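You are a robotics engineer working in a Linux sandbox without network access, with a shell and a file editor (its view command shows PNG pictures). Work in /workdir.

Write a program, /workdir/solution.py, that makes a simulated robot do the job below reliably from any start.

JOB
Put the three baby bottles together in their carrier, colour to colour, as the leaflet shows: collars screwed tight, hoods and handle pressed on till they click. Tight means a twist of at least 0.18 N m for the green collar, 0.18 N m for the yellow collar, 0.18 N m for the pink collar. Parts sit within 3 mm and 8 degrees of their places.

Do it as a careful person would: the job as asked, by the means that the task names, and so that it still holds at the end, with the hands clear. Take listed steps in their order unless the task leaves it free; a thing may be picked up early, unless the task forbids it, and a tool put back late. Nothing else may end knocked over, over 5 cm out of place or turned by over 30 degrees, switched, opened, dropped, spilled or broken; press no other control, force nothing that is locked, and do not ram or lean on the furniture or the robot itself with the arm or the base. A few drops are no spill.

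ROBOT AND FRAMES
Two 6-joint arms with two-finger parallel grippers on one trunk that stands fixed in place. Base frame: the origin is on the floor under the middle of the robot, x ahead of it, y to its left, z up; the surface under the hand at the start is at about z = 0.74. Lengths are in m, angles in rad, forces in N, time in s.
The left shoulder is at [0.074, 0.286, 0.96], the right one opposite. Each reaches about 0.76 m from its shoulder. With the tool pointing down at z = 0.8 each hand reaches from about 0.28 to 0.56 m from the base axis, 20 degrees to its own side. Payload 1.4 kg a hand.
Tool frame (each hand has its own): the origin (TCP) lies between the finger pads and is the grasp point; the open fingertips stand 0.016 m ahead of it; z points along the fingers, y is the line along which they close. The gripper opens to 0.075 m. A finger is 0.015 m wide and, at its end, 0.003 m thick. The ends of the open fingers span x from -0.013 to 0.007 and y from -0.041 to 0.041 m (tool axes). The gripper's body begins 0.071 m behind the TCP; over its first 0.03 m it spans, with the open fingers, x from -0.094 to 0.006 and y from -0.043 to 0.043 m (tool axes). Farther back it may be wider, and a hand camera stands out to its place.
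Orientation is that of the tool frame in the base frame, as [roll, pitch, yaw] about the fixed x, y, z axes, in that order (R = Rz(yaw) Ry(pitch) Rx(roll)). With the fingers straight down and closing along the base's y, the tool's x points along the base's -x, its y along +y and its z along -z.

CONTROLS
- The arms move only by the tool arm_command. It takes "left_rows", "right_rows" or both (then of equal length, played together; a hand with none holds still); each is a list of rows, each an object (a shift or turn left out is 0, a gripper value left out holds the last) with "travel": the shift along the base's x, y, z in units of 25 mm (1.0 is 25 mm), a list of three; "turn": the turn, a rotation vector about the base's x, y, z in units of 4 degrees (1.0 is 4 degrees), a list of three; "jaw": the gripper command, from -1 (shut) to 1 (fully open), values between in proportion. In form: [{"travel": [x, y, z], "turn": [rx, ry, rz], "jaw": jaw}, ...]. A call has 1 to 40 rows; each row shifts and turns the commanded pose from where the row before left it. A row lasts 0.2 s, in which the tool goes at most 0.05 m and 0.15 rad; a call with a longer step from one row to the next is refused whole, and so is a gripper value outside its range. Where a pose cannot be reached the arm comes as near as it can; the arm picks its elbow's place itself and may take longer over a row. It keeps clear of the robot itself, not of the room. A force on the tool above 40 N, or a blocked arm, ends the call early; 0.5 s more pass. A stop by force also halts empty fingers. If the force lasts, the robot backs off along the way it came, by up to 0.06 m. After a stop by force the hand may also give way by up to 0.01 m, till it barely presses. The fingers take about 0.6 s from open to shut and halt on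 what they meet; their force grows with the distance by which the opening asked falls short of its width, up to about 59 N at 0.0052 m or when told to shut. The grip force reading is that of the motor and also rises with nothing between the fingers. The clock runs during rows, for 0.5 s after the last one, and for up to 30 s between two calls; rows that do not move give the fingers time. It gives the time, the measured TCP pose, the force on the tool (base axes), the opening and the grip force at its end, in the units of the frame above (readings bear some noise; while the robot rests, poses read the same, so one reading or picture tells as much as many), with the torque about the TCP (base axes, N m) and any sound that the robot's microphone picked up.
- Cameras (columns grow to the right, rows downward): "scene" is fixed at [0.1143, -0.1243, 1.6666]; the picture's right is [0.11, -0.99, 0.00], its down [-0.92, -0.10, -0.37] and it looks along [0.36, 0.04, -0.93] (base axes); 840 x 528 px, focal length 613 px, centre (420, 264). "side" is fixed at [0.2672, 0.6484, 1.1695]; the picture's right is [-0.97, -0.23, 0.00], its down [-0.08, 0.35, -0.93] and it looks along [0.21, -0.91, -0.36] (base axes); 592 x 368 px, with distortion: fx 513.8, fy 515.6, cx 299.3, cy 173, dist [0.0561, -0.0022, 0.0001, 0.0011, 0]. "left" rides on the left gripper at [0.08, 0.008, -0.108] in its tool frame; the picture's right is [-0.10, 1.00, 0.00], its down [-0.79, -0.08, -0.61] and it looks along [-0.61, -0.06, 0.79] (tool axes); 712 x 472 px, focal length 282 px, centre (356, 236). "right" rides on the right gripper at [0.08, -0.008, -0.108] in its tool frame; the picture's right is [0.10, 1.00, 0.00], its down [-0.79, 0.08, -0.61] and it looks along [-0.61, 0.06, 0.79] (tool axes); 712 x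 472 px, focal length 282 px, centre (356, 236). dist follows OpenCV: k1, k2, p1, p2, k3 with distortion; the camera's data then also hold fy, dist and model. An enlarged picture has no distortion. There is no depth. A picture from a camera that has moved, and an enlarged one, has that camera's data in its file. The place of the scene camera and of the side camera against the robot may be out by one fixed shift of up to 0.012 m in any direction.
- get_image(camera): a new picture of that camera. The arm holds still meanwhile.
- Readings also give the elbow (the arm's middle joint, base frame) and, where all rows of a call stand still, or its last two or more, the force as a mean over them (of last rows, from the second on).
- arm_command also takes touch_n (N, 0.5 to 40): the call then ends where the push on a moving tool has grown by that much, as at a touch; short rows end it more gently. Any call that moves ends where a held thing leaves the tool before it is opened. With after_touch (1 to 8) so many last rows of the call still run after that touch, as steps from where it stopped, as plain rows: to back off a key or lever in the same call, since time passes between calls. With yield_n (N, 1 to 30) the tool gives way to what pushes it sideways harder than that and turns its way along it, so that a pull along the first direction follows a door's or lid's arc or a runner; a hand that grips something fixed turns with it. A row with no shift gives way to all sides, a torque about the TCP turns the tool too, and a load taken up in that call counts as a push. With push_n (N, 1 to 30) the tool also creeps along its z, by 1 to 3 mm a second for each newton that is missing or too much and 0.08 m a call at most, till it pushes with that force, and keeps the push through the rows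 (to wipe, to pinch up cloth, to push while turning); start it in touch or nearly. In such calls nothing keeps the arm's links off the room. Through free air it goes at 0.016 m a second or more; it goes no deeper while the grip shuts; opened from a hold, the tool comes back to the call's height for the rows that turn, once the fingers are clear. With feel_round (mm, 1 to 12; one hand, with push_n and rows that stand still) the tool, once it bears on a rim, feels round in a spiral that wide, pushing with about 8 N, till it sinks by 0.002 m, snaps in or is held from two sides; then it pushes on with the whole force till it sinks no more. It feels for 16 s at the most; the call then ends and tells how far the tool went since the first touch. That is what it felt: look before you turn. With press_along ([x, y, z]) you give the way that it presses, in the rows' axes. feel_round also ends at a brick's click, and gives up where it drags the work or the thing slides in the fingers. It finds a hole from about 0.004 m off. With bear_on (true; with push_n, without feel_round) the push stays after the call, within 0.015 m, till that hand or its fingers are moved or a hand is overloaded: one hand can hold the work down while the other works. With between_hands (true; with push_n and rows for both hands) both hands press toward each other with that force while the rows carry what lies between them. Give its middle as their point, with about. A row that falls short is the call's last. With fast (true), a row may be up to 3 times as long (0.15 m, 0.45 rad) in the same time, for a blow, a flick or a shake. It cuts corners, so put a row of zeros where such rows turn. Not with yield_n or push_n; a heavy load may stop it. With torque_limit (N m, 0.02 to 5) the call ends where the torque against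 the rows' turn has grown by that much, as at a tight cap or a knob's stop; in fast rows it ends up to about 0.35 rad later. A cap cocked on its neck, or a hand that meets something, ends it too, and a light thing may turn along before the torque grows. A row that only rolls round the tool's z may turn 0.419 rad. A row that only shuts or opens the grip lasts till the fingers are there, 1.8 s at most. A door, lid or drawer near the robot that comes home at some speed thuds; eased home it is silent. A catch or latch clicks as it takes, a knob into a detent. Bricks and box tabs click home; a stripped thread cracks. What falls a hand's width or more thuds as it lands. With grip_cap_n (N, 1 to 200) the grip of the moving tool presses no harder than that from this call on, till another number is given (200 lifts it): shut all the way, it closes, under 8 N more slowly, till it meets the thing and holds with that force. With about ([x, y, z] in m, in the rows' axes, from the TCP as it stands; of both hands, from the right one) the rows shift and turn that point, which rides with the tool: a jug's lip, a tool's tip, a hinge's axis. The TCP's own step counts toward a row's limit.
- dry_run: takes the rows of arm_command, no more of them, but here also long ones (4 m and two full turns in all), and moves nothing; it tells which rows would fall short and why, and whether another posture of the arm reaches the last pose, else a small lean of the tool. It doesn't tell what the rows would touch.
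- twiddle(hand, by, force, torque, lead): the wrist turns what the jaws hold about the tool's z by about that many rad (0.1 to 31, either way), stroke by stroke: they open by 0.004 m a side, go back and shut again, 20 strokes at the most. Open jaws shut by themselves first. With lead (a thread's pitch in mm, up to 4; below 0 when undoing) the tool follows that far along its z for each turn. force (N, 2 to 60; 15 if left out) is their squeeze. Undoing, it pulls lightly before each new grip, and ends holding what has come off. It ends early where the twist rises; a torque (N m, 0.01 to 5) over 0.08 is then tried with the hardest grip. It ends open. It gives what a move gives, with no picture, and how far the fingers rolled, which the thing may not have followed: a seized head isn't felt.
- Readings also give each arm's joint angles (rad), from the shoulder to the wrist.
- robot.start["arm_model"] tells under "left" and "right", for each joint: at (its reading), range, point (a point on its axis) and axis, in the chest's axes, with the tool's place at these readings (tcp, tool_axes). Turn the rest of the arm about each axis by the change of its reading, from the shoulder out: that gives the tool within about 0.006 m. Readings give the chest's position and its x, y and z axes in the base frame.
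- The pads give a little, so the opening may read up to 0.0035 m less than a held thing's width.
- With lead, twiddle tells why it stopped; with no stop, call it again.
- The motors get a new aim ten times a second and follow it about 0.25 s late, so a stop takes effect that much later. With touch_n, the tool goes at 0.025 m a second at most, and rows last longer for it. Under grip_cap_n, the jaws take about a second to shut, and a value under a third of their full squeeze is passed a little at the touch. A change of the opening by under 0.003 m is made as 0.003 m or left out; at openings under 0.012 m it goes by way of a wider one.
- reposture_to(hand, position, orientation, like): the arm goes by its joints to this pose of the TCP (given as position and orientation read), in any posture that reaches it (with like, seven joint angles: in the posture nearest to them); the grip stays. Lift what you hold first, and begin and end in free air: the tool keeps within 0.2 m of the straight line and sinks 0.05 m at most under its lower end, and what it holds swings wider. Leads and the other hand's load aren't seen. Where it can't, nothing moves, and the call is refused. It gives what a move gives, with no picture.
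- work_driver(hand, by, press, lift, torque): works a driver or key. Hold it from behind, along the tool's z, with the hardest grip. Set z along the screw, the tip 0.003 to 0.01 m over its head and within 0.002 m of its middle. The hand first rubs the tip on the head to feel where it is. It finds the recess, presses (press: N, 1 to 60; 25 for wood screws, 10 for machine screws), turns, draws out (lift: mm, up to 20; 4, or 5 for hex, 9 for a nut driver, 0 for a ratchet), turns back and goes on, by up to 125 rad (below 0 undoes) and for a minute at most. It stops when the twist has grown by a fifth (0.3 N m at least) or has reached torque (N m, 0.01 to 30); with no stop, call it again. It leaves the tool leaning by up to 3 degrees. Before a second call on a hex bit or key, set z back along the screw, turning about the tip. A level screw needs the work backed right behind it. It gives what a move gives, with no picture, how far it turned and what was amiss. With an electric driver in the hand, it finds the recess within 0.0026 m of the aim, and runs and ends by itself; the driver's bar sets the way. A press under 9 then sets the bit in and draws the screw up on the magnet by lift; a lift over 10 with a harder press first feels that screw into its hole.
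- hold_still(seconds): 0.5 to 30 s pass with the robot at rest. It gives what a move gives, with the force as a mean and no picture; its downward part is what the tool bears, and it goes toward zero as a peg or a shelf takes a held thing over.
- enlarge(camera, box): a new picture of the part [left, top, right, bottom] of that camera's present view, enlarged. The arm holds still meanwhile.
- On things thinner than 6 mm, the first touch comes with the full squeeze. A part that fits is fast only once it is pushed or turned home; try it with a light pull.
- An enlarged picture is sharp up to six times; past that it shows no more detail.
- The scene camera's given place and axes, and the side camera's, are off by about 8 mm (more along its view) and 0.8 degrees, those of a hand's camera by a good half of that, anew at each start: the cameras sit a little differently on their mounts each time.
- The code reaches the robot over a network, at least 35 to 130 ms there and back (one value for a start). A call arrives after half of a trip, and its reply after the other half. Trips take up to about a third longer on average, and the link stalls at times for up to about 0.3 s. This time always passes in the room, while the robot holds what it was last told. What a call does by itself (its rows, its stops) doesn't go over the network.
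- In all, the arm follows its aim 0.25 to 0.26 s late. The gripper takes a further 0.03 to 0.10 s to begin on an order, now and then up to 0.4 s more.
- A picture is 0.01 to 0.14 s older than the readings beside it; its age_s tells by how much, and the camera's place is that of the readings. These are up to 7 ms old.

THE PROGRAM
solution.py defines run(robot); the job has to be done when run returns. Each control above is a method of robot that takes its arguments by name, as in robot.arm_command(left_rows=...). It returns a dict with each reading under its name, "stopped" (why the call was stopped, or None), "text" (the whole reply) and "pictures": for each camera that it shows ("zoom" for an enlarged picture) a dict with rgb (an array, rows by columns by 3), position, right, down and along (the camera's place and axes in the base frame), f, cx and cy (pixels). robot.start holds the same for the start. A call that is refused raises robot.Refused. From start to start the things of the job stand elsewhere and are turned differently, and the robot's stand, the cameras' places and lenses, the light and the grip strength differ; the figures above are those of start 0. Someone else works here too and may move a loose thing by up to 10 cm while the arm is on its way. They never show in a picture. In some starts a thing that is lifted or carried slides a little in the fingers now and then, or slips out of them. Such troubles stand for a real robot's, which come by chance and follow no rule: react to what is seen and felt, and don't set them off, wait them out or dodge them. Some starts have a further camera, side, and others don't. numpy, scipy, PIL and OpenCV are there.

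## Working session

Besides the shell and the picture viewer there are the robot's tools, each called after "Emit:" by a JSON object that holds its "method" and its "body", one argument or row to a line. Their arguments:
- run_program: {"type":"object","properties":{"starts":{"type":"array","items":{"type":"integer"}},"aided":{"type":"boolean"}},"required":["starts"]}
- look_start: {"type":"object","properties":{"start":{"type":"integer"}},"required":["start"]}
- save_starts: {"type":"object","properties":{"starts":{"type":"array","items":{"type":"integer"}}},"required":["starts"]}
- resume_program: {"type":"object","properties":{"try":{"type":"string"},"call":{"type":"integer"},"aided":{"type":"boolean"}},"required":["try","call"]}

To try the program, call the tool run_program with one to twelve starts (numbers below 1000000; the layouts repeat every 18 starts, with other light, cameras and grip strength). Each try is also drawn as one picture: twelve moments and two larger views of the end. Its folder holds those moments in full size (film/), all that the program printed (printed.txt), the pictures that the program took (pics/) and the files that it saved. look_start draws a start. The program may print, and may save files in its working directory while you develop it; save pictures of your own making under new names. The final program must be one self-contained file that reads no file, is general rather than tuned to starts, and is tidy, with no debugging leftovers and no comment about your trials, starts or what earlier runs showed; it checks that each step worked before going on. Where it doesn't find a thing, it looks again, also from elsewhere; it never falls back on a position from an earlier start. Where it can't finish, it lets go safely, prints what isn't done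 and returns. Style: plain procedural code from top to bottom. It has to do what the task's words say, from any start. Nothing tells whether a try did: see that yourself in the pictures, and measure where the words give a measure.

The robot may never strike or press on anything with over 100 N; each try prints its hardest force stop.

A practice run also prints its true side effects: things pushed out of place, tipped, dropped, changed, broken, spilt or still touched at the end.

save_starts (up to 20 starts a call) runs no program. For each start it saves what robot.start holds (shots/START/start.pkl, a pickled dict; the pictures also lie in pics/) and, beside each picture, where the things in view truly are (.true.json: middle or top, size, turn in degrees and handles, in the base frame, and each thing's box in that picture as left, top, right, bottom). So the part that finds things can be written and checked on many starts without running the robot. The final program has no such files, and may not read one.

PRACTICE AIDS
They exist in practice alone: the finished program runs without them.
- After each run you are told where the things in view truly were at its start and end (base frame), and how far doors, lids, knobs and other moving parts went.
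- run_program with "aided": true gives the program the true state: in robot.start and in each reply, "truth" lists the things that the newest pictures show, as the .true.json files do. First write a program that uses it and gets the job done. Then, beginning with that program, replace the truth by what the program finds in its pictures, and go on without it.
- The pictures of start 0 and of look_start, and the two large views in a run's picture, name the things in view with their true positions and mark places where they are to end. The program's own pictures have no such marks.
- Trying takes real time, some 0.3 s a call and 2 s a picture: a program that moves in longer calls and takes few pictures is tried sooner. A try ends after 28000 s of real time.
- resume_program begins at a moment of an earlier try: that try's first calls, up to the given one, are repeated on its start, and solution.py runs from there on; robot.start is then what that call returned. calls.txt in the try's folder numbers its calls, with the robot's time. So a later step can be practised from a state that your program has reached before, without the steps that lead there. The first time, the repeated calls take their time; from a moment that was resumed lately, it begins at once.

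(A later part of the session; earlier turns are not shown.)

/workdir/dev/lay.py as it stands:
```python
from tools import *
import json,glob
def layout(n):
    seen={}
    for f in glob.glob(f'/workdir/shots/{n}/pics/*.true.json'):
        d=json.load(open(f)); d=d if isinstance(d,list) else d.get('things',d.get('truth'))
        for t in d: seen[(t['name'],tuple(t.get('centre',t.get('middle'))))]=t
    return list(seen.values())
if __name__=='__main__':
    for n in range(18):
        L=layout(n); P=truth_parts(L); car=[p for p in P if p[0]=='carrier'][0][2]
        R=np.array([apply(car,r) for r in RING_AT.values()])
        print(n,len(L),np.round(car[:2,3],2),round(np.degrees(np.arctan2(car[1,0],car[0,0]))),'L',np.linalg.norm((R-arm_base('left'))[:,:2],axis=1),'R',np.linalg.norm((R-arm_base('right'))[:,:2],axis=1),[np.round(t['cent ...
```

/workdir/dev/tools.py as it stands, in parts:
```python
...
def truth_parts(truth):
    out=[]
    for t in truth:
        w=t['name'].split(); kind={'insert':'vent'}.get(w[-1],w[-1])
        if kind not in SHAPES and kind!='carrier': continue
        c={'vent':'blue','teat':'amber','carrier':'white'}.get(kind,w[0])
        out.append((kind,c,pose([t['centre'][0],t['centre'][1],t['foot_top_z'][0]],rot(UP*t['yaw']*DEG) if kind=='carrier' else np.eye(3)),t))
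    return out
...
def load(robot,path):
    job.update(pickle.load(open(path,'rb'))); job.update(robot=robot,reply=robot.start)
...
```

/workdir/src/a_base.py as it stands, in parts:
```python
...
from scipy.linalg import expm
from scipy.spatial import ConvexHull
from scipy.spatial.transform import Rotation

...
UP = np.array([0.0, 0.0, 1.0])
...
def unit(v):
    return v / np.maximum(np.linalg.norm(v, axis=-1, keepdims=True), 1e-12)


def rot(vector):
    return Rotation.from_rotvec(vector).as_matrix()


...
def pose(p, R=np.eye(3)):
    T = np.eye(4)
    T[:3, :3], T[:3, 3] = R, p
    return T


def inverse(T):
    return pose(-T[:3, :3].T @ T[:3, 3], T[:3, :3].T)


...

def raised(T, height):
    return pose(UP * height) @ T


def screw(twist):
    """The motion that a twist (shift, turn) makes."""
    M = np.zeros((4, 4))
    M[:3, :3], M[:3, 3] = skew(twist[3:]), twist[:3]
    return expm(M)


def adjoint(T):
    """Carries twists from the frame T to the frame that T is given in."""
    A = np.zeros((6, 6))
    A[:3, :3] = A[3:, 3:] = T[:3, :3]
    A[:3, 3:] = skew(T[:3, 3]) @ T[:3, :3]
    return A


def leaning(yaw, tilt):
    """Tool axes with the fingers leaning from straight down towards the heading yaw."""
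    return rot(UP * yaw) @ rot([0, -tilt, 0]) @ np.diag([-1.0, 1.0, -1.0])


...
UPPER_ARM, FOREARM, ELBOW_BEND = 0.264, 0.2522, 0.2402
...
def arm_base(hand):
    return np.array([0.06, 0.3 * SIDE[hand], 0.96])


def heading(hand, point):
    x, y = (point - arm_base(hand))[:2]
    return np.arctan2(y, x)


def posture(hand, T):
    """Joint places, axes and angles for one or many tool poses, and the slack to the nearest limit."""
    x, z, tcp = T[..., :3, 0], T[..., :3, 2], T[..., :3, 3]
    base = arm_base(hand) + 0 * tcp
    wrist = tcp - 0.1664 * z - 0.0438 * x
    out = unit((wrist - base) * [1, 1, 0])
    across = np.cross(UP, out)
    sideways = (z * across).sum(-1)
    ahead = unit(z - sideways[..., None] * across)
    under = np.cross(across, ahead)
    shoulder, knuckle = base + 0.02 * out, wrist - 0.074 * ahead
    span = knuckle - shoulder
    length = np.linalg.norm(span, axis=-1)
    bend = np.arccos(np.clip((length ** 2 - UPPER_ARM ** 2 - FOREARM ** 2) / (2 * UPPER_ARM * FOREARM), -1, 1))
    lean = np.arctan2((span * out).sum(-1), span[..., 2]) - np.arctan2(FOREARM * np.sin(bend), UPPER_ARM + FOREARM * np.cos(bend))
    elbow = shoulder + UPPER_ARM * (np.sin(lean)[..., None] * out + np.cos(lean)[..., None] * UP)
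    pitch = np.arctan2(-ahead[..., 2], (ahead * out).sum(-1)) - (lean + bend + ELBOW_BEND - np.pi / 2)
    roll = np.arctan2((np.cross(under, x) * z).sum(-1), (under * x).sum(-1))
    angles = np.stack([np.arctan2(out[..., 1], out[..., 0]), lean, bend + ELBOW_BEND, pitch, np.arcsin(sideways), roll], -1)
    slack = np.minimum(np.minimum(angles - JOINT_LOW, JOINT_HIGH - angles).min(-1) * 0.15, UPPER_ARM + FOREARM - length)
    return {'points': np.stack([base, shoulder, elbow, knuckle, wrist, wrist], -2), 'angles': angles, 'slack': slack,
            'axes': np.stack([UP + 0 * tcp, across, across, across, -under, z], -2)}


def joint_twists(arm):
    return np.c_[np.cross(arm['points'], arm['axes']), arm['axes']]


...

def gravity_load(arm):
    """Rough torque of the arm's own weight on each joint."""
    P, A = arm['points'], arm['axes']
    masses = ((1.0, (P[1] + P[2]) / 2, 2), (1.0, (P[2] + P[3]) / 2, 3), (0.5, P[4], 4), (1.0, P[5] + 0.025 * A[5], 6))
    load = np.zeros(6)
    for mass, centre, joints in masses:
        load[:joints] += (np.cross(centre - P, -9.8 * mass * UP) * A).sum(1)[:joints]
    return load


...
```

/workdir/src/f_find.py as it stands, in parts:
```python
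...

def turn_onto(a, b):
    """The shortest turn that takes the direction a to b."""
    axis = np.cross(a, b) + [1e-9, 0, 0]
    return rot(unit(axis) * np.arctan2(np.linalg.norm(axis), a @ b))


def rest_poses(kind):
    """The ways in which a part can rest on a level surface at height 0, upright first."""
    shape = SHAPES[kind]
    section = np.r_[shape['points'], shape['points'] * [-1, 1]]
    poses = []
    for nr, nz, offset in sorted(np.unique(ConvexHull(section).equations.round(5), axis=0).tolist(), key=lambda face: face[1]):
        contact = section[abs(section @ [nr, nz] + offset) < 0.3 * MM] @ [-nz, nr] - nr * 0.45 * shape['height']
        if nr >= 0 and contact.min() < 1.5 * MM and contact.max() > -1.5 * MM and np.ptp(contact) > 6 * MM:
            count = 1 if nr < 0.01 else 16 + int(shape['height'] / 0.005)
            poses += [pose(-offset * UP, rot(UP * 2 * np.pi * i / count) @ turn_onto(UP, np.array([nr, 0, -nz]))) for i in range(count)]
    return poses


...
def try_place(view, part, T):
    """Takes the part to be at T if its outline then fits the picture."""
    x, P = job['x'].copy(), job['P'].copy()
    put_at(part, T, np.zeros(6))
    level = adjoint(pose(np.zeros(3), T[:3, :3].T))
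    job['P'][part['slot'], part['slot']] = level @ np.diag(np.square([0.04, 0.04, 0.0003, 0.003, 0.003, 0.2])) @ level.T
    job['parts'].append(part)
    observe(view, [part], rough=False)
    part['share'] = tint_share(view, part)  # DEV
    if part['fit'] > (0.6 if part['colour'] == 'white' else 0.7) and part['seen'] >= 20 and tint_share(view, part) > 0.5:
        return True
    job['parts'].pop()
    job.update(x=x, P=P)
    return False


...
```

Emit:
{"method": "save_starts", "body": {
  "starts": [500,501,502,503,504,505,506,507,508,509,510,511,512,513,514,515,516,517,518,519]
}}

```text
shots/500: start.pkl, pics/000_scene.true.json, pics/000_right.true.json, pics/000_left.true.json, pics/000_side.true.json
shots/501: start.pkl, pics/000_scene.true.json, pics/000_right.true.json, pics/000_left.true.json, pics/000_side.true.json
shots/502: start.pkl, pics/000_scene.true.json, pics/000_right.true.json, pics/000_left.true.json, pics/000_side.true.json
shots/503: start.pkl, pics/000_scene.true.json, pics/000_right.true.json, pics/000_left.true.json, pics/000_side.true.json
shots/504: start.pkl, pics/000_scene.true.json, pics/000_right.true.json, pics/000_left.true.json, pics/000_side.true.json
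shots/505: start.pkl, pics/000_scene.true.json, pics/000_right.true.json, pics/000_left.true.json, pics/000_side.true.json
shots/506: start.pkl, pics/000_scene.true.json, pics/000_right.true.json, pics/000_left.true.json, pics/000_side.true.json
shots/507: start.pkl, pics/000_scene.true.json, pics/000_right.true.json, pics/000_left.true.json, pics/000_side.true.json
shots/508: start.pkl, pics/000_scene.true.json, pics/000_right.true.json, pics/000_left.true.json, pics/000_side.true.json
shots/509: start.pkl, pics/000_scene.true.json, pics/000_right.true.json, pics/000_left.true.json, pics/000_side.true.json
shots/510: start.pkl, pics/000_scene.true.json, pics/000_right.true.json, pics/000_left.true.json, pics/000_side.true.json
shots/511: start.pkl, pics/000_scene.true.json, pics/000_right.true.json, pics/000_left.true.json, pics/000_side.true.json
shots/512: start.pkl, pics/000_scene.true.json, pics/000_right.true.json, pics/000_left.true.json, pics/000_side.true.json
shots/513: start.pkl, pics/000_scene.true.json, pics/000_right.true.json, pics/000_left.true.json, pics/000_side.true.json
shots/514: start.pkl, pics/000_scene.true.json, pics/000_right.true.json, pics/000_left.true.json, pics/000_side.true.json
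shots/515: start.pkl, pics/000_scene.true.json, pics/000_right.true.json, pics/000_left.true.json, pics/000_side.true.json
shots/516: start.pkl, pics/000_scene.true.json, pics/000_right.true.json, pics/000_left.true.json, pics/000_side.true.json
shots/517: start.pkl, pics/000_scene.true.json, pics/000_right.true.json, pics/000_left.true.json, pics/000_side.true.json
shots/518: start.pkl, pics/000_scene.true.json, pics/000_right.true.json, pics/000_left.true.json, pics/000_side.true.json
shots/519: start.pkl, pics/000_scene.true.json, pics/000_right.true.json, pics/000_left.true.json, pics/000_side.true.json
```

```bash
cd /workdir/dev; python3 - <<'E'
from lay import *
for n in range(500,520):
    s=pickle.load(open(f'/workdir/shots/{n}/start.pkl','rb')); p=s['pictures']['scene']
    car=lambda n:[np.round(q[2][:2,3],3) for q in truth_parts(layout(n)) if q[0]=='carrier'][:1]
    print(n,n%18,np.array(p['position']),round(p['f']),list(s['pictures'])[3:],'dist' in p,np.array(s['left_position']),np.array(s['right_position']),car(n),car(n%18),np.array(s['chest position']))
E
```

```text
500 14 [0.25 0.02 1.71] 514 ['side'] False [0.3  0.26 0.98] [ 0.27 -0.06  0.96] [array([0.48, 0.04])] [array([0.48, 0.04])] [-0.   -0.    0.96]
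501 15 [ 0.55 -0.04  1.79] 502 ['side'] False [0.26 0.1  1.02] [ 0.28 -0.19  1.02] [array([ 0.55, -0.14])] [array([ 0.55, -0.14])] [-0.    0.    0.96]
502 16 [ 0.72 -0.52  1.5 ] 593 ['side'] False [0.32 0.11 0.96] [ 0.29 -0.16  1.01] [array([ 0.49, -0.03])] [array([ 0.49, -0.03])] [-0.    0.    0.96]
503 17 [ 0.33 -0.24  1.66] 609 ['side'] False [0.36 0.18 0.96] [ 0.31 -0.12  0.96] [array([ 0.58, -0.06])] [array([ 0.58, -0.06])] [-0.   -0.    0.96]
504 0 [ 0.51 -0.06  2.07] 725 ['side'] False [0.32 0.09 0.96] [ 0.3  -0.15  1.02] [array([ 0.54, -0.1 ])] [array([ 0.54, -0.1 ])] [0.   0.   0.96]
505 1 [ 0.12 -0.03  1.69] 533 ['side'] False [0.27 0.05 0.96] [ 0.31 -0.31  0.96] [array([ 0.57, -0.08])] [array([ 0.57, -0.08])] [-0.    0.    0.96]
506 2 [ 0.34 -0.37  1.71] 658 ['side'] False [0.35 0.18 0.96] [ 0.26 -0.46  1.02] [array([ 0.58, -0.01])] [array([ 0.58, -0.01])] [0.   0.   0.96]
507 3 [ 0.35 -0.05  1.83] 664 ['side'] False [0.33 0.21 0.96] [ 0.28 -0.44  1.  ] [array([0.62, 0.05])] [array([0.62, 0.05])] [-0.   -0.    0.96]
508 4 [ 0.05 -0.4   2.01] 725 ['side'] False [0.35 0.19 0.96] [ 0.26 -0.09  1.01] [array([ 0.48, -0.01])] [array([ 0.48, -0.01])] [-0.   -0.    0.96]
509 5 [0.19 0.07 1.77] 559 ['side'] False [0.36 0.31 0.96] [ 0.26 -0.08  1.  ] [array([0.49, 0.12])] [array([0.49, 0.12])] [0.   0.   0.96]
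510 6 [ 0.66 -0.31  1.72] 545 ['side'] False [0.27 0.05 0.96] [ 0.32 -0.24  1.  ] [array([ 0.61, -0.12])] [array([ 0.61, -0.12])] [0.   0.   0.96]
511 7 [ 0.15 -0.02  1.71] 528 ['side'] False [0.26 0.08 1.  ] [ 0.33 -0.22  1.  ] [array([ 0.48, -0.05])] [array([ 0.48, -0.05])] [0.   0.   0.96]
512 8 [ 0.21 -0.35  1.73] 629 ['side'] False [0.29 0.17 1.  ] [ 0.28 -0.43  0.95] [array([ 0.53, -0.01])] [array([ 0.53, -0.01])] [0.   0.   0.96]
513 9 [ 0.17 -0.32  2.06] 725 ['side'] False [0.31 0.13 0.96] [ 0.35 -0.18  0.96] [array([ 0.58, -0.04])] [array([ 0.58, -0.04])] [ 0.   -0.    0.96]
514 10 [ 0.34 -0.12  1.74] 714 ['side'] False [0.29 0.16 0.99] [ 0.28 -0.44  0.95] [array([ 0.58, -0.01])] [array([ 0.58, -0.01])] [-0.    0.    0.96]
515 11 [ 0.24 -0.05  1.74] 530 ['side'] False [0.32 0.24 0.96] [ 0.28 -0.43  0.98] [array([0.53, 0.04])] [array([0.53, 0.04])] [-0.   -0.    0.96]
516 12 [0.57 0.12 1.73] 542 ['side'] False [0.34 0.21 0.96] [ 0.27 -0.05  1.  ] [array([0.53, 0.1 ])] [array([0.53, 0.1 ])] [-0.   -0.    0.96]
517 13 [ 0.11 -0.27  1.74] 667 ['side'] False [0.32 0.24 0.96] [ 0.29 -0.43  1.  ] [array([0.58, 0.06])] [array([0.58, 0.06])] [-0.   -0.    0.96]
518 14 [ 0.74 -0.44  1.41] 711 ['side'] False [0.33 0.26 0.96] [ 0.27 -0.02  0.96] [array([0.48, 0.04])] [array([0.48, 0.04])] [-0.    0.    0.96]
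519 15 [0.32 0.   1.79] 469 ['side'] False [0.27 0.06 0.96] [ 0.38 -0.24  0.96] [array([ 0.55, -0.14])] [array([ 0.55, -0.14])] [ 0.   -0.    0.96]
```

```bash
cd /workdir; for r in 0{19,20,21,22,23,24,25,26,27,28,29,30,31,32}; do d=$(ls -d runs/${r}_*); echo $d $(ls $d | grep -v -E '^(v[0-9]|k_)' | tr '\n' ' ') $(wc -l < $d/calls.txt); done; grep -l "roll\|station" runs/0[123]*/solution.py 2>/dev/null
```

```text
runs/019_start14 calls.txt film film.png pics printed.txt solution.py 261
runs/020_start14 calls.txt film film.png pics printed.txt s3.pkl solution.py 285
runs/021_start14 calls.txt film film.png pics printed.txt s4.pkl solution.py 348
runs/022_start14 calls.txt film film.png pics printed.txt s4.pkl solution.py 315
runs/023_start14 calls.txt film film.png pics printed.txt s5_0.pkl s5_1.pkl s5_2.pkl s5_3.pkl s5_4.pkl s5_5.pkl solution.py 386
runs/024_start14 calls.txt film film.png pics printed.txt s5_0.pkl s5_1.pkl s5_2.pkl s5_3.pkl s5_4.pkl s5_5.pkl s5_6.pkl s5_7.pkl solution.py 447
runs/025_start14 calls.txt film film.png pics printed.txt s6_0.pkl s6_1.pkl s6_2.pkl s6_3.pkl s6_4.pkl s6_5.pkl solution.py 567
runs/026_start14 calls.txt film film.png pics printed.txt solution.py 713
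runs/027_start0 calls.txt film film.png pics printed.txt solution.py 28
runs/028_start0 calls.txt film film.png pics printed.txt solution.py 30
runs/029_start14 calls.txt film film.png pics printed.txt solution.py 698
runs/030_start14 calls.txt film film.png pics printed.txt s7.pkl s8.pkl solution.py 621
runs/031_start14 calls.txt film film.png pics printed.txt solution.py 624
runs/032_start14 calls.txt film film.png pics printed.txt s10.pkl s9.pkl solution.py 659
runs/030_start14/solution.py
```

```bash
cd /workdir; for r in 025 030 031; do echo == $r; cat runs/${r}_start14/solution.py; done; echo; cut -c1-200 runs/025_start14/printed.txt | head -40; echo; cut -c1-200 runs/031_start14/printed.txt | head -30
```

```text
== 025
import sys; sys.path.insert(0,'/workdir/dev')
from tools import *
def run(robot):
    load(robot,'/workdir/runs/024_start14/s5_7.pkl'); job['n']=400
    h='left'; b=find('bottle','green'); c=find('collar','green'); names=['green collar','green baby bottle','bottle carrier']
    o='right'
    for k,F in enumerate((12,12,12,18,24,30)):
        foot=part_pose(c)[:3,3]; y0=heading(h,foot)
        G=lambda a: grasp_pose('collar',part_pose(c)[:3,3],y0+a*DEG,25*DEG)
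        move(h,[G(a) for a in range(-40,41,10)],jaw=jaw_for(.06)); both(h,foot+UP*.01,2.5); settle(h,G(40),.0015,3)
        set_jaws(h,0,grip_cap_n=40); T=tool_pose(h); 
        move(h,[T],push=pressing(foot,F))
        print('F',F,status(h),truths(o,names))
        for a0 in range(0,80,20):
            move(h,[raised(about(foot,-a*DEG)@T,-a/360*.003) for a in range(a0+5,a0+21,5)],push=pressing(foot,F)); r=job['reply']
            print('  Mz %.2f'%(r[h+'_moment'][2]+np.cross(tool_pose(h)[:3,3]-foot,r[h+'_ft_force'])[2]),torques(h)[3:],'lag %.0f'%(1e3*rotvec(read_pose(h)[:3,:3]@job['aim'][h][:3,:3].T)[2]),status(h),truths(o,names))
        move(h,[tool_pose(h)]); print('  ',status(h),truths(o,names))
        set_jaws(h,.06); loosen(c,[.001,.001,.001,.01,.01,0]); loosen(b,[.001,.001,0,0,0,0]);both(h,foot+UP*.01,2.5,'stroke'); print(rep(c))
        save(f's6_{k}')
== 030
import sys; sys.path.insert(0,'/workdir/dev')
from tools import *
def run(robot):
    load(robot,'/workdir/runs/025_start14/s6_5.pkl'); job['n']=500
    h='left'; b=find('bottle','green'); c=find('collar','green'); names=['green collar','green baby bottle','bottle carrier']
    o='right'; car=find('carrier')
    print([(p['name'],len(p['pieces'])) for p in job['parts']])
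    for p in (c,b,car): loosen(p,[.002,.002,0,0,0,.01*(p is car)])
    both(h,part_pose(c)[:3,3],1.5); print(truths(o,names))
    y0=heading(h,part_pose(c)[:3,3])
    G=lambda a,t: grasp_pose('collar',part_pose(c)[:3,3],y0+a*DEG,t*DEG)
    move(h,[G(a,25) for a in range(-40,1,10)]+[G(0,35)],jaw=jaw_for(.062)); both(h,part_pose(c)[:3,3]+UP*.01,2.5); settle(h,G(0,35),.0012,4)
    set_jaws(h,0,grip_cap_n=200); print(status(h))
    merge(b,c,.1015); loosen(b,[.001,.001,0,.02,.02,0]); pass_to(b,h)
    park(o)
    move(h,[raised(tool_pose(h),.03)],.01); print('lifted',status(h)); move(h,[raised(tool_pose(h),.14)]); loosen(b,[.002,.002,.001,.02,.02,0])
    draw(look(h,apply(part_pose(b),UP*.06),1.5),'held'); print(rep(b))
    L=inverse(tool_pose(h))@part_pose(b)
    ax=unit(np.array([.15,.97,.2])); foot=np.array([.38,-.05,1.08])
    def best(hand,f):
        Ts=[f(a*DEG) for a in range(0,360,5)]; A=posture(hand,np.array(Ts))['angles']
        return Ts,A
    B0=pose(foot,rot(unit(np.cross(UP,ax))*np.arccos(ax[2])))
    Ts,A=best(h,lambda a:B0@pose(np.zeros(3),rot(UP*a))@inverse(L)); s=np.minimum(A-JOINT_LOW,JOINT_HIGH-A).min(1); T1=Ts[s.argmax()]; print(A[s.argmax()])
    print(move(h,jpath(h,tool_pose(h),T1)),status(h)); loosen(b,[.002,.002,.001,.02,.02,0])
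    draw(look(h,apply(part_pose(b),UP*.06),1.5),'station')
    Ts,A=best(o,lambda a:part_pose(b)@pose(UP*.012,rot(UP*a))); i=abs(A[:,5]+.3).argmin(); print(A[i]); roll=i*5*DEG
    g=lambda d: part_pose(b)@pose(UP*(.012-d),rot(UP*roll))
    print(move(o,jpath(o,tool_pose(o),g(.08)),jaw=1),status(o)); draw(look(o),'pre'); draw(look('scene',foot+ax*.05,3),'pre')
    move(o,[g(.04)],.01); draw(look(o,apply(part_pose(b),UP*.03),1.5),'pre'); move(o,[g(0)],.01); draw(look(o,apply(part_pose(b),UP*.03),1.5),'at'); settle(o,g(0),.002,3)
    print('miss',(inverse(g(0))@tool_pose(o))[:3,3]*1e3,rotvec((inverse(g(0))@tool_pose(o))[:3,:3])/DEG,status(h),status(o))
    set_jaws(o,0,grip_cap_n=200); print('shut',status(h),status(o)); draw(look('scene',foot+ax*.05,3),'both'); save('s7'); print('saved',job['reply']['t'])
    r0=posture(o,read_pose(o))['angles'][5]
    for k in range(16):
        command(o,[job['aim'][o]@pose(np.zeros(3),rot(UP*.008))]); r=job['reply']
        print(k,'roll %.1f lag %.3f'%((posture(o,read_pose(o))['angles'][5]-r0)/DEG,trail(o)[5]),'Mz %.3f'%(np.array(r[o+'_moment'])@read_pose(o)[:3,2]),'Ml %.3f'%(np.array(r[h+'_moment'])@part_pose(b)[:3,2]),r.get('sound',''),r['stopped'])
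        if np.array(r[o+'_moment'])@read_pose(o)[:3,2]<-.42: break
    print(truths('scene',names))
    command(o,[job['aim'][o]@pose(np.zeros(3),rot(-UP*trail(o)[5]))]); set_jaws(o,.075); move(o,[g(.08)],.02); move(o,jpath(o,tool_pose(o),at(o,[.3,-.42,1.02],25)))
    loosen(b,[.003,.003,.001,.04,.04,0]); draw(look(h,apply(part_pose(b),UP*.06),1.5),'after'); print('in tool',(inverse(L)@inverse(tool_pose(h))@part_pose(b))[:3,2:]*[1/DEG,1e3])
    seat=lambda: apply(part_pose(car),RING_AT['green'])
    move(h,jpath(h,tool_pose(h),hold_pose(h,b,seat()+UP*.16,y0)))
    g=xalign(h,b,seat,.026,zoom=1.6,tol=.0012)
    move(h,[g(.002)],.005); print(status(h)); pass_to(b,None); set_jaws(h,.062); move(h,[raised(tool_pose(h),.06)],.01); print(truths(h,names)); save('s8')
== 031
import sys; sys.path.insert(0,'/workdir/dev')
from tools import *
def run(robot):
    load(robot,'/workdir/runs/030_start14/s7.pkl'); job['n']=600
    h='left'; o='right'; b=find('bottle','green'); names=['green collar','green baby bottle']
    q={x:posture(x,read_pose(x))['angles'] for x in HANDS}; R0={x:read_pose(x) for x in HANDS}; ax=part_pose(b)[:3,2]
    print(truths('scene',names))
    for k in range(26):
        command(o,[job['aim'][o]@pose(np.zeros(3),rot(UP*(.008 if k<12 else .015)))]); r=job['reply']
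        print(k,'lag %.3f'%trail(o)[5],'Mz %.2f'%(np.array(r[o+'_moment'])@read_pose(o)[:3,2]),'Ml %.2f'%(np.array(r[h+'_moment'])@ax),*[np.round((posture(x,read_pose(x))['angles']-q[x])*1e3).astype(int) for x in HANDS],*['%.1f'%(rotvec(read_pose(x)[:3,:3]@R0[x][:3,:3].T)@ax/DEG) for x in HANDS],r.get('sound',''),r['stopped'],truths('scene',names) if k%4==3 else '')

F 12 t433.5 F[ 2.7 -1.  12.4] M[ 0.   -0.04  0.02] w0.0439 g37.2   collar [462 121] z0.849 y171.0 t0 | bottle [461 121] z0.747 y-104.0 t0 | carrier [481  46] z0.74 y-90.0 t0
  Mz 0.12 [-1.29  0.04 -0.19] lag 16 t434.9 F[ 2.2 -1.1 11.2] M[-0.06 -0.02  0.12] w0.0439 g36.7   collar [461 120] z0.849 y151.0 t1 | bottle [461 121] z0.747 y-104.0 t1 | carrier [481  46] z0.74 y-90
  Mz 0.18 [-0.45 -0.17 -0.21] lag 12 t436.6 F[-1.7 -0.4 11.1] M[-0.03 -0.08  0.17] w0.0439 g36.6   collar [461 121] z0.849 y131.0 t0 | bottle [461 121] z0.747 y-105.0 t0 | carrier [481  46] z0.74 y-90
  Mz 0.14 [ 0.36 -0.26 -0.2 ] lag 5 t438.0 F[-4.6  0.9  9.7] M[-0.04 -0.17  0.13] w0.0439 g36.6   collar [461 120] z0.849 y111.0 t0 | bottle [461 121] z0.747 y-105.0 t0 | carrier [481  46] z0.74 y-90.
  Mz 0.15 [ 0.76 -0.35 -0.25] lag -7 t439.4 F[-5.9  1.  10.6] M[ 0.06 -0.2   0.13] w0.0439 g37.4   collar [462 120] z0.849 y91.0 t1 | bottle [461 121] z0.747 y-106.0 t1 | carrier [481  46] z0.74 y-90.
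   t440.4 F[-1.4  0.9  1. ] M[-0.03 -0.06  0.  ] w0.0439 g37.1   collar [462 120] z0.849 y91.0 t1 | bottle [462 121] z0.747 y-106.0 t1 | carrier [481  46] z0.74 y-90.0 t0
green collar [461.8 121.  849.5] tilt [-0.2  0.2] fit 0.75/99
F 12 t450.1 F[-2.4  3.   9.3] M[-0.03 -0.07 -0.1 ] w0.0437 g39.9   collar [461 120] z0.849 y91.0 t0 | bottle [461 121] z0.747 y-106.0 t0 | carrier [481  46] z0.74 y-90.0 t0
  Mz 0.08 [-1.49 -0.07 -0.17] lag 17 t451.5 F[ 3.  -2.3 10.5] M[0.   0.01 0.07] w0.0437 g39.4   collar [461 120] z0.849 y72.0 t1 | bottle [461 120] z0.747 y-106.0 t1 | carrier [481  46] z0.74 y-90.0 t
  Mz 0.11 [-1.26 -0.07 -0.13] lag 15 t452.9 F[ 2.3 -1.4 10.2] M[0.   0.02 0.11] w0.0437 g39.9   collar [461 120] z0.849 y52.0 t0 | bottle [461 121] z0.747 y-107.0 t0 | carrier [481  46] z0.74 y-90.0 t
  Mz 0.11 [-0.41 -0.23 -0.12] lag 5 t454.4 F[-1.8  0.  11.4] M[-0.01 -0.13  0.1 ] w0.0437 g39.8   collar [462 121] z0.848 y32.0 t0 | bottle [461 121] z0.747 y-112.0 t0 | carrier [481  46] z0.74 y-90.0
  Mz 0.19 [ 0.03 -0.22 -0.16] lag 1 t455.8 F[-3.2 -0.2 10.4] M[ 0.17 -0.26  0.17] w0.0437 g39.6   collar [461 121] z0.848 y12.0 t0 | bottle [461 121] z0.747 y-117.0 t0 | carrier [481  46] z0.74 y-90.0
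   t457.0 F[ 3.9 -0.9  0.8] M[0.1  0.06 0.02] w0.0437 g39.8   collar [462 121] z0.849 y12.0 t1 | bottle [461 121] z0.747 y-118.0 t1 | carrier [481  46] z0.74 y-90.0 t0
green collar [460.6 121.4 848.9] tilt [-0.2  0.3] fit 0.82/95
F 12 t466.6 F[-1.5  2.   9.6] M[-0.01 -0.1  -0.04] w0.0439 g39.6   collar [460 121] z0.848 y12.0 t0 | bottle [460 121] z0.747 y-117.0 t0 | carrier [480  46] z0.74 y-90.0 t0
  Mz 0.16 [-2.06  0.04 -0.26] lag 13 t468.1 F[ 5.6 -2.9 10.4] M[0.02 0.04 0.15] w0.0439 g39.2   collar [460 121] z0.848 y-7.0 t0 | bottle [460 121] z0.746 y-120.0 t0 | carrier [480  46] z0.74 y-90.0 t
  Mz 0.14 [-0.58 -0.16 -0.15] lag 10 t469.5 F[-1.  -1.2  8.7] M[ 0.03 -0.18  0.13] w0.0439 g39.4   collar [460 122] z0.848 y-27.0 t0 | bottle [460 122] z0.746 y-122.0 t0 | carrier [480  46] z0.74 y-90
  Mz 0.20 [ 0.39 -0.33 -0.23] lag 2 t471.0 F[-5.6  0.4 11.3] M[ 0.02 -0.29  0.17] w0.0439 g39.6   collar [461 122] z0.847 y-47.0 t1 | bottle [461 122] z0.746 y-127.0 t1 | carrier [480  46] z0.74 y-90.
  Mz 0.21 [-0.43 -0.3  -0.16] lag 2 t472.4 F[-1.6 -0.3 12.3] M[ 0.02 -0.24  0.2 ] w0.0439 g39.6   collar [462 122] z0.847 y-67.0 t1 | bottle [461 122] z0.746 y-143.0 t1 | carrier [480  46] z0.74 y-90.
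   t473.4 F[-0.6 -0.5 -0.6] M[ 0.03 -0.07  0.  ] w0.0439 g39.4   collar [462 122] z0.849 y-67.0 t1 | bottle [461 122] z0.747 y-143.0 t1 | carrier [480  46] z0.74 y-90.0 t0
green collar [461.2 121.5 849. ] tilt [-0.2  0.3] fit 0.80/93
F 18 t483.4 F[-0.3  1.8 15.3] M[0.02 0.05 0.02] w0.0437 g36.0   collar [460 122] z0.847 y-67.0 t0 | bottle [460 122] z0.746 y-143.0 t0 | carrier [480  46] z0.74 y-90.0 t0
  Mz 0.18 [-0.82 -0.06 -0.21] lag 15 t484.8 F[-0.7 -1.4 13.9] M[ 0.07 -0.09  0.17] w0.0437 g36.3   collar [459 121] z0.847 y-86.0 t0 | bottle [459 121] z0.746 y-162.0 t0 | carrier [480  46] z0.74 y-90
  Mz 0.29 [-1.68 -0.1  -0.29] lag 16 t486.3 F[ 2.5 -2.7 16.4] M[0.16 0.03 0.28] w0.0437 g36.0   collar [459 122] z0.847 y-105.0 t0 | bottle [459 122] z0.746 y179.0 t0 | carrier [480  46] z0.74 y-90.0 
  Mz 0.21 [-0.7  -0.39 -0.21] lag 5 t487.9 F[-2.5 -1.3 17.5] M[ 0.1  -0.26  0.19] w0.0437 g36.3   collar [460 123] z0.847 y-125.0 t0 | bottle [460 123] z0.746 y159.0 t0 | carrier [480  46] z0.74 y-90.
  Mz 0.15 [-0.07 -0.6  -0.19] lag 0 t489.5 F[-3.8 -1.3 14.9] M[ 0.11 -0.26  0.12] w0.0437 g36.2   collar [460 123] z0.847 y-145.0 t0 | bottle [460 122] z0.746 y139.0 t0 | carrier [480  46] z0.74 y-90.
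   t490.5 F[-8.7  2.  -1. ] M[-0.01 -0.1   0.01] w0.0437 g35.8   collar [461 122] z0.849 y-145.0 t0 | bottle [461 121] z0.747 y139.0 t0 | carrier [480  46] z0.74 y-90.0 t0
green collar [460.3 121.4 848.8] tilt [-0.1  0.4] fit 0.85/97
F 24 t500.6 F[-1.5  2.3 21.4] M[-0.18 -0.24  0.05] w0.0439 g36.6   collar [458 122] z0.847 y-145.0 t0 | bottle [458 122] z0.746 y139.0 t0 | carrier [480  46] z0.74 y-89.0 t0
  Mz 0.23 [-1.93  0.09 -0.29] lag 24 t502.1 F[ 2.4 -2.2 20.2] M[ 0.05 -0.12  0.22] w0.0439 g36.9   collar [459 121] z0.847 y-164.0 t0 | bottle [459 121] z0.746 y120.0 t0 | carrier [480  46] z0.74 y-89
  Mz 0.19 [-1.62 -0.03 -0.18] lag 19 t503.7 F[ 0.7 -0.8 21.4] M[ 0.02 -0.18  0.19] w0.0439 g37.0   collar [459 122] z0.847 y176.0 t0 | bottle [459 122] z0.746 y100.0 t0 | carrier [479  46] z0.74 y-89.
  Mz 0.26 [-0.89 -0.23 -0.2 ] lag 9 t505.3 F[-2.5  0.  22.7] M[ 0.09 -0.36  0.24] w0.0439 g36.6   collar [459 123] z0.847 y156.0 t0 | bottle [459 123] z0.746 y80.0 t0 | carrier [479  46] z0.74 y-89.0 
  Mz 0.27 [-0.74 -0.63 -0.21] lag 5 t506.9 F[-2.8 -1.1 23. ] M[ 0.07 -0.4   0.24] w0.0439 g36.7   collar [459 123] z0.847 y136.0 t0 | bottle [459 123] z0.746 y60.0 t0 | carrier [479  46] z0.74 y-90.0 
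   t508.1 F[-7.9  2.   3.3] M[ 0.06 -0.06  0.15] w0.0439 g36.3   collar [460 123] z0.848 y135.0 t0 | bottle [459 123] z0.747 y60.0 t0 | carrier [479  46] z0.74 y-90.0 t0
green collar [460.1 122.2 848.7] tilt [-0.1  0.6] fit 0.82/79
F 30 t518.7 F[ 5.  -2.6 26.9] M[0.09 0.01 0.03] w0.0437 g39.5   collar [457 122] z0.847 y136.0 t0 | bottle [458 122] z0.746 y60.0 t0 | carrier [479  46] z0.74 y-89.0 t0
  Mz 0.24 [-2.6   0.01 -0.33] lag 28 t520.1 F[ 3.7 -4.  25. ] M[ 0.11 -0.21  0.21] w0.0437 g39.1   collar [457 122] z0.847 y118.0 t0 | bottle [457 122] z0.746 y42.0 t0 | carrier [479  46] z0.74 y-89.0
  Mz 0.23 [-2.37 -0.24 -0.26] lag 21 t521.7 F[ 3.  -3.6 23.8] M[ 0.08 -0.16  0.21] w0.0437 g39.6   collar [457 122] z0.847 y98.0 t0 | bottle [457 122] z0.746 y22.0 t0 | carrier [479  46] z0.74 y-89.0 
  Mz 0.21 [-0.93 -0.39 -0.21] lag 13 t523.3 F[-2.1 -0.4 24.4] M[ 0.02 -0.27  0.19] w0.0437 g38.6   collar [457 123] z0.847 y79.0 t0 | bottle [457 123] z0.746 y3.0 t0 | carrier [478  46] z0.74 y-89.0 t
  Mz 0.23 [-1.06 -0.61 -0.18] lag 8 t525.0 F[-0.5 -1.4 25.6] M[ 0.12 -0.26  0.21] w0.0435 g38.7   collar [457 123] z0.847 y60.0 t0 | bottle [457 123] z0.746 y-15.0 t0 | carrier [478  47] z0.74 y-90.0 

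collar [397  56] z1.073 y117.0 t78 | bottle [391   3] z1.046 y-2.0 t78
0 lag 0.014 Mz -0.11 Ml 0.08 [0 0 0 0 0 0] [0 0 0 0 0 0] 0.0 0.0  None 
1 lag 0.021 Mz -0.25 Ml 0.11 [0 0 0 0 0 0] [-1  1 -2  1  1  1] 0.0 0.1  None 
2 lag 0.029 Mz -0.26 Ml 0.13 [ 1  0 -1  1 -1  0] [ 0  2 -3  0  2  2] 0.0 0.1  None 
3 lag 0.037 Mz -0.35 Ml 0.12 [ 1  0 -1  1 -1  1] [-1  3 -3 -1  3  3] 0.0 0.1  None collar [398  57] z1.073 y117.0 t78 | bottle [391   3] z1.046 y-2.0 t78
4 lag 0.044 Mz -0.43 Ml 0.11 [ 1  0 -1  1 -1  1] [-1  2 -2  0  0  4] 0.0 0.2  None 
5 lag 0.045 Mz -0.37 Ml 0.11 [ 1  0  0  0 -1 -7] [-3  2 -6  0  6 12] 0.3 0.5  None 
6 lag 0.052 Mz -0.48 Ml 0.18 [ 1 -1  0  0 -1 -7] [-3  3 -6 -3  6 15] 0.3 0.5  None 
7 lag 0.051 Mz -0.43 Ml 0.21 [  2   0   1   3  -2 -11] [-3  3 -6 -3  7 24] 0.7 1.1  None collar [397  57] z1.073 y120.0 t78 | bottle [391   4] z1.046 y-2.0 t78
8 lag 0.059 Mz -0.46 Ml 0.27 [  2   0   1   3  -2 -11] [-2  3 -5 -2  5 25] 0.7 1.2  None 
9 lag 0.044 Mz -0.45 Ml 0.33 [  2  -1   1   8  -1 -20] [ -6  13 -14 -16  15  49] 1.4 1.9  None 
10 lag 0.053 Mz -0.57 Ml 0.30 [  2  -1   1   8  -1 -20] [ -6  13 -14 -16  15  49] 1.4 1.9  None 
11 lag 0.054 Mz -0.49 Ml 0.30 [  2  -1   0  12  -2 -22] [ -6  12 -14 -16  14  57] 1.7 2.3  None collar [397  57] z1.072 y124.0 t78 | bottle [391   4] z1.046 y-2.0 t78
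12 lag 0.061 Mz -0.56 Ml 0.37 [  3  -1   2  12  -2 -26] [ -4  14 -16 -16  14  66] 2.0 2.8  None 
13 lag 0.067 Mz -0.58 Ml 0.41 [  2  -2   1  15  -1 -32] [ -7  14 -19 -16  18  76] 2.4 3.2  None 
14 lag 0.071 Mz -0.65 Ml 0.43 [  3  -1   2  15  -3 -38] [ -9  14 -21 -15  20  88] 2.7 3.8  None 
15 lag 0.075 Mz -0.79 Ml 0.51 [  3  -1   1  19  -3 -38] [ -9  14 -22 -17  22 101] 2.9 4.4  None collar [397  58] z1.072 y129.0 t79 | bottle [390   4] z1.047 y-2.0 t79
16 lag 0.068 Mz -0.68 Ml 0.48 [  4  -2   3  18  -5 -42] [ -8  14 -24 -14  21 124] 3.1 5.8  None 
17 lag 0.058 Mz -0.58 Ml 0.51 [  4  -1   2  19  -6 -43] [ -8  14 -28 -15  23 150] 3.2 7.0  None 
18 lag 0.065 Mz -0.70 Ml 0.61 [  7  -1   2  18  -5 -47] [-11  20 -36 -17  26 159] 3.4 7.3  None 
19 lag 0.073 Mz -0.78 Ml 0.57 [  5  -2   3  17  -5 -54] [-11  21 -41 -15  30 167] 3.6 7.7  None collar [397  58] z1.072 y132.0 t79 | bottle [391   5] z1.048 y-2.0 t79
20 lag 0.088 Mz -0.78 Ml 0.58 [  5  -2   4  17  -5 -54] [-12  22 -41 -17  31 168] 3.6 7.7  None 
21 lag 0.088 Mz -0.77 Ml 0.61 [  5  -2   1  22  -5 -54] [-15  23 -44 -17  35 184] 3.8 8.4  None 
22 lag 0.088 Mz -0.81 Ml 0.58 [  5  -2   3  20  -5 -59] [-14  22 -45 -19  34 201] 4.1 9.2  None 
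23 lag 0.090 Mz -0.86 Ml 0.64 [  5  -2   3  20  -6 -62] [-16  22 -47 -18  34 214] 4.2 9.9  None collar [397  59] z1.072 y134.0 t80 | bottle [390   5] z1.048 y-2.0 t80
24 lag 0.096 Mz -0.89 Ml 0.65 [  5  -3   3  23  -4 -64] [-16  21 -48 -14  32 225] 4.5 10.6  None 
25 lag 0.098 Mz -0.90 Ml 0.68 [  5  -3   5  20  -6 -70] [-15  22 -48 -20  33 239] 4.7 11.2  None 
```

```bash
cd /workdir; grep -h -E "xdrop|xins\(|xinsert\(|xpick" runs/0{17,18,19,20,21,22,23,26,29,32}_start14/solution.py | cut -c1-230 | sort -u | head -30; echo; cat runs/032_start14/solution.py | cut -c1-260; grep -v "^  off" runs/032_start14/printed.txt | cut -c1-220 | head -30
```

```text
    b=find('bottle','yellow'); v=find('vent',near=np.array([.21,.05])); xpick(h,v,15,dyaw=0,force=12)
    c=find('collar','green'); xpick(h,c,30,dyaw=15,force=20)
    g=xdrop(h,c,b,seat,.0156)
    g=xdrop(h,p,b,seat,.008,go=False); save('s9'); print('saved',job['reply']['t'])
    t=find('teat',near=np.array([.3,.11])); xpick(h,t,25,dyaw=0,force=5)
    xdrop(h,t,b,lambda: apply(part_pose(b),UP*.114),.004); merge(b,t,.114); stand(b,.747)
    xdrop(h,v,b,lambda: apply(part_pose(b),UP*.101),.011); merge(b,v,.101); stand(b,.747)
    xpick(h,p,40,0,15)
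    xpick(h,p,40,0,25)

import sys; sys.path.insert(0,'/workdir/dev')
from tools import *
def press_top(h,o,p,top,names,tilt=30):
    yaw=heading(h,top()); R=leaning(yaw,tilt*DEG)
    g=lambda d: pose(top()+UP*d-R@[.0065,0,.0165],R)
    move(h,[raised(tool_pose(h),.06)]); move(h,[g(.02)],jaw=jaw_for(.0)); both(h,top(),2); creep(h,g(.002)); both(h,top(),2,'top')
    G=g(0); pt=top()
    for F in (3,6,9,12,15,18,21,24,27):
        move(h,[G],push=pressing(pt,F)); r=job['reply']
        print(F,status(h),(tool_pose(h)-G)[:3,3]*1e3,truths(o,names),[l for l in r['text'].splitlines() if 'ound' in l or 'lick' in l],[k for k in r if 'ound' in k or 'ear' in k])
        if 'lick' in r['text']: print(r['text']); break
    both(h,top(),2,'pressed'); move(h,[G]); move(h,[g(.03)],.01); print(truths(o,names))
def run(robot):
    load(robot,'/workdir/runs/025_start14/s6_5.pkl'); job['n']=700
    h='left'; b=find('bottle','green'); c=find('collar','green'); names=['green hood','green collar','green baby bottle']
    o='right'; car=find('carrier'); p=find('hood','green')
    for q in (c,b,car): loosen(q,[.002,.002,0,0,0,.01*(q is car)])
    both(h,part_pose(c)[:3,3],1.5); merge(b,c,.1015)
    move(h,[raised(tool_pose(h),.08)]); park(o)
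    xpick(h,p,40,0,15)
    seat=lambda: apply(part_pose(b),UP*.1115)
    move(h,[raised(tool_pose(h),.2)]); move(h,[hold_pose(h,p,seat()+UP*.06,heading(h,seat()))]); helper(o,seat()); both(h,seat()+UP*.02,1.5,'over')
    g=xdrop(h,p,b,seat,.008,go=False); save('s9'); print('saved',job['reply']['t'])
    press_top(h,o,p,lambda:apply(part_pose(p),UP*.0447),names)
    move(h,[raised(tool_pose(h),.06)]); park(h)
    h,o=o,h; p=find('handle'); names=['carrier handle','bottle carrier']
    xpick(h,p,40,0,25)
    seat=lambda: apply(part_pose(car),PEG_AT)
    move(h,[raised(tool_pose(h),.17)]); move(h,[hold_pose(h,p,seat()+UP*.16,heading(h,seat()))]); move(h,[hold_pose(h,p,seat()+UP*.04,heading(h,seat()))]); save('s10'); print('saved',job['reply']['t'])
    draw(look(h),'over'); draw(look('scene',seat()+UP*.05,3),'over'); draw(look(o),'over'); print(truths('scene',names))
SHORT ["left hand out of reach, approached as far as the arm can: row 10 (row 10: the arm can't take that pose from this posture; short by 0.01 m and 0.017 rad)"]
grasp miss [-0.38  1.33  0.17] t543.9 F[-3.1  1.9  0.9] M[0.04 0.03 0.09] w0.0635 g0.0  
shut t546.1 F[-2.3  2.5  1.7] M[-0.01  0.01  0.08] w0.0423 g14.0  
held green hood [ 508.3 -123.   755.8] tilt [ 1.3 -0.8] fit 0.55/138 in tool [ 7.35  1.01 17.79] t547.2 F[ 4.6 -4.5 -1.6] M[ 0.04 -0.01  0.08] w0.0419 g11.8  
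SHORT ['left hand out of reach, approached as far as the arm can: row 7 (row 7: the arm is stretched; short by 0.009 m and 0.0 rad)']
dropped [-1.31  0.31 -0.27] green hood [460.1 122.7 858.5] tilt [ 3.6 -2.6] fit 0.24/130 {'name': 'green hood', 'centre': [0.458, 0.123, 0.883], 'yaw': 123.0, 'tilt': 0, 'foot_top_z': [0.86, 0.905]}
saved 580.0
3 t587.7 F[ 4.2 -2.   6.7] M[0.1  0.06 0.02] w0.0 g11.7   [ 3.58 -1.61  2.87] hood [460 122] z0.859 y123.0 t3 | collar [459 122] z0.848 y60.0 t1 | bottle [458 122] z0.747 y-16.0 t1 [] []
6 t588.5 F[ 3.8 -1.1 11.1] M[0.04 0.08 0.01] w0.0 g12.0   [ 2.4  -1.35  1.08] hood [459 122] z0.858 y123.0 t2 | collar [458 122] z0.848 y60.0 t0 | bottle [458 122] z0.747 y-16.0 t0 [] []
9 t589.3 F[ 3.9 -2.8 11.4] M[0.11 0.05 0.  ] w0.0 g11.9   [-0.01 -0.06  0.57] hood [458 123] z0.859 y123.0 t0 | collar [458 123] z0.849 y60.0 t0 | bottle [458 123] z0.747 y-16.0 t0 [] ['heard']
12 t590.1 F[ 1.6 -1.5 13.1] M[0.06 0.02 0.  ] w0.0 g12.0   [-0.87  0.18 -0.28] hood [458 123] z0.859 y123.0 t0 | collar [458 123] z0.849 y60.0 t0 | bottle [458 123] z0.747 y-16.0 t0 [] []
15 t591.0 F[-2.5  0.  15.3] M[ 0.06 -0.06 -0.03] w0.0 g11.4   [-1.33  0.17 -1.61] hood [458 122] z0.859 y123.0 t0 | collar [458 123] z0.849 y60.0 t0 | bottle [458 123] z0.747 y-16.0 t0 [] []
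18 t591.8 F[ 1.7 -2.4 18.3] M[ 0.08  0.01 -0.03] w0.0 g11.4   [-2.57  0.75 -2.18] hood [458 123] z0.859 y123.0 t0 | collar [458 123] z0.849 y60.0 t0 | bottle [458 123] z0.747 y-16.0 t0 [] []
21 t592.6 F[-3.3  1.4 17.6] M[-0.03 -0.17 -0.07] w0.0 g11.5   [-2.81  0.58 -2.57] hood [458 123] z0.859 y123.0 t0 | collar [458 123] z0.849 y60.0 t0 | bottle [458 123] z0.747 y-16.0 t0 [] []
24 t593.4 F[-3.3 -0.1 20.3] M[ 0.06 -0.17  0.03] w0.0 g11.6   [-3.61  2.24 -4.56] hood [458 123] z0.859 y123.0 t0 | collar [458 123] z0.849 y60.0 t0 | bottle [458 123] z0.747 y-16.0 t0 [] []
27 t594.2 F[ 0.1 -2.  20.8] M[ 0.07 -0.21 -0.04] w0.0 g11.7   [-4.76  2.79 -6.03] hood [458 123] z0.859 y123.0 t0 | collar [458 123] z0.849 y60.0 t0 | bottle [458 123] z0.747 y-16.0 t0 [] []
hood [457 123] z0.859 y123.0 t0 | collar [457 123] z0.849 y60.0 t0 | bottle [457 123] z0.747 y-16.0 t0
grasp miss [-0.27  0.24  0.11] t610.2 F[-3.9  1.3  1.3] M[-0.04  0.06 -0.03] w0.0481 g0.1  
shut t612.1 F[-0.4  0.   1.7] M[-0.01  0.05 -0.02] w0.0248 g23.1  
held white handle [ 527.7 -203.5  761.5] tilt [1.  0.4] fit 0.67/256 in tool [ 74.14  -0.41 101.34] t613.3 F[ 0.2  1.1 -2.7] M[-0.01 -0.14 -0.04] w0.0248 g23.4  
saved 618.9
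handle [516  44] z0.781 y-102.0 t0 | carrier [478  47] z0.74 y-90.0 t0
```

```bash
cd /workdir; cp -r src src_old; python3 - <<'E'
s=open('src/a_base.py').read()
s=s.replace("from scipy.spatial import ConvexHull\n","from scipy.ndimage import uniform_filter\nfrom scipy.spatial import ConvexHull, cKDTree\n")
s=s.replace('''def raised(T, height):''','''def spread(poses, points):
    """The points as each of many poses carries them."""
    return points @ poses[:, :3, :3].transpose(0, 2, 1) + poses[:, None, :3, 3]


def raised(T, height):''')
s=s.replace('''def screw(twist):''','''def level(angle):
    """The level direction with this heading."""
    return np.array([np.cos(angle), np.sin(angle), 0.0])


def turn_onto(a, b):
    """The shortest turn that takes the direction a to b."""
    axis = np.cross(a, b) + [1e-9, 0, 0]
    return rot(unit(axis) * np.arctan2(np.linalg.norm(axis), a @ b))


def turn_about(point, turn):
    R = rot(turn)
    return pose(point - R @ point, R)


def screw(twist):''')
old=s[s.index("def joint_twists"):s.index("def gravity_load")]
new='''def tool_at(hand, angles):
    """The tool pose for one or many sets of joint angles."""
    swing, lean, elbow, pitch, sideways, roll = np.moveaxis(angles, -1, 0)[..., None]
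    out = np.cos(swing) * [1, 0, 0] + np.sin(swing) * [0, 1, 0]
    across = np.cos(swing) * [0, 1, 0] - np.sin(swing) * [1, 0, 0]
    upper, fore, ahead, under = (np.sin(slope) * out + np.cos(slope) * UP for slope in
                                 (lean, lean + elbow - ELBOW_BEND, lean + elbow + pitch, lean + elbow + pitch + np.pi / 2))
    z = np.cos(sideways) * ahead + np.sin(sideways) * across
    y = np.cos(sideways) * across - np.sin(sideways) * ahead
    x, y = np.cos(roll) * under + np.sin(roll) * y, np.cos(roll) * y - np.sin(roll) * under
    tcp = arm_base(hand) + 0.02 * out + UPPER_ARM * upper + FOREARM * fore + 0.074 * ahead + 0.1664 * z + 0.0438 * x
    T = np.zeros(angles.shape[:-1] + (4, 4))
    T[..., :3, :], T[..., 3, 3] = np.stack([x, y, z, tcp], -1), 1
    return T


def joint_twists(arm):
    return np.c_[np.cross(arm['points'], arm['axes']), arm['axes']]


def turned_by(arm, angles, T):
    """The tool pose T after each joint has turned on by the given angle."""
    before, after = tool_at(arm['hand'], np.array([arm['angles'], arm['angles'] + angles]))
    return after @ inverse(before) @ T


'''
s=s.replace(old,new).replace("return {'points': np.stack([base, shoulder","return {'hand': hand, 'points': np.stack([base, shoulder")
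s=s.replace("""wrist, wrist], -2), 'angles': angles, 'slack': slack,
            'axes'""","""wrist, wrist], -2), 'angles': angles,
            'slack': slack, 'axes'""")
open('src/a_base.py','w').write(s)
s=open('src/f_find.py').read()
s=s.replace(s[s.index("def turn_onto"):s.index("def rest_poses")],'').replace("    level = adjoint(pose(np.zeros(3), T[:3, :3].T))","    upright = adjoint(pose(np.zeros(3), T[:3, :3].T))").replace("level @ np.diag(np.square([0.04, 0.04, 0.0003, 0.003, 0.003, 0.2])) @ level.T","upright @ np.diag(np.square([0.04, 0.04, 0.0003, 0.003, 0.003, 0.2])) @ upright.T")
open('src/f_find.py','w').write(s)
E
cd src; python3 - <<'E'
from a_base import *
import time
rng=np.random.default_rng(0)
q=rng.uniform([-1,0,.8,-1,-1,-2],[1,1,2.2,1,1,2],(200,6))
T=tool_at('left',q); e=abs(posture('left',T)['angles']-q).max(1); print((e<1e-6).mean())
import importlib.util,sys
sp=importlib.util.spec_from_file_location('o','../src_old/a_base.py'); o=importlib.util.module_from_spec(sp); sp.loader.exec_module(o)
A=pose([.5,.1,.8],leaning(.2,.6)); d=rng.normal(size=6)*.1; a=posture('left',A)
print(abs(o.turned_by(a,d,A)-turned_by(a,d,A)).max())
for f in (o.turned_by,turned_by):
    t=time.time()
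    for _ in range(500): f(a,d,A)
    print((time.time()-t)/.5)
E
```

```text
1.0
4.996003610813204e-16
0.09328794479370117
0.06689834594726562
```

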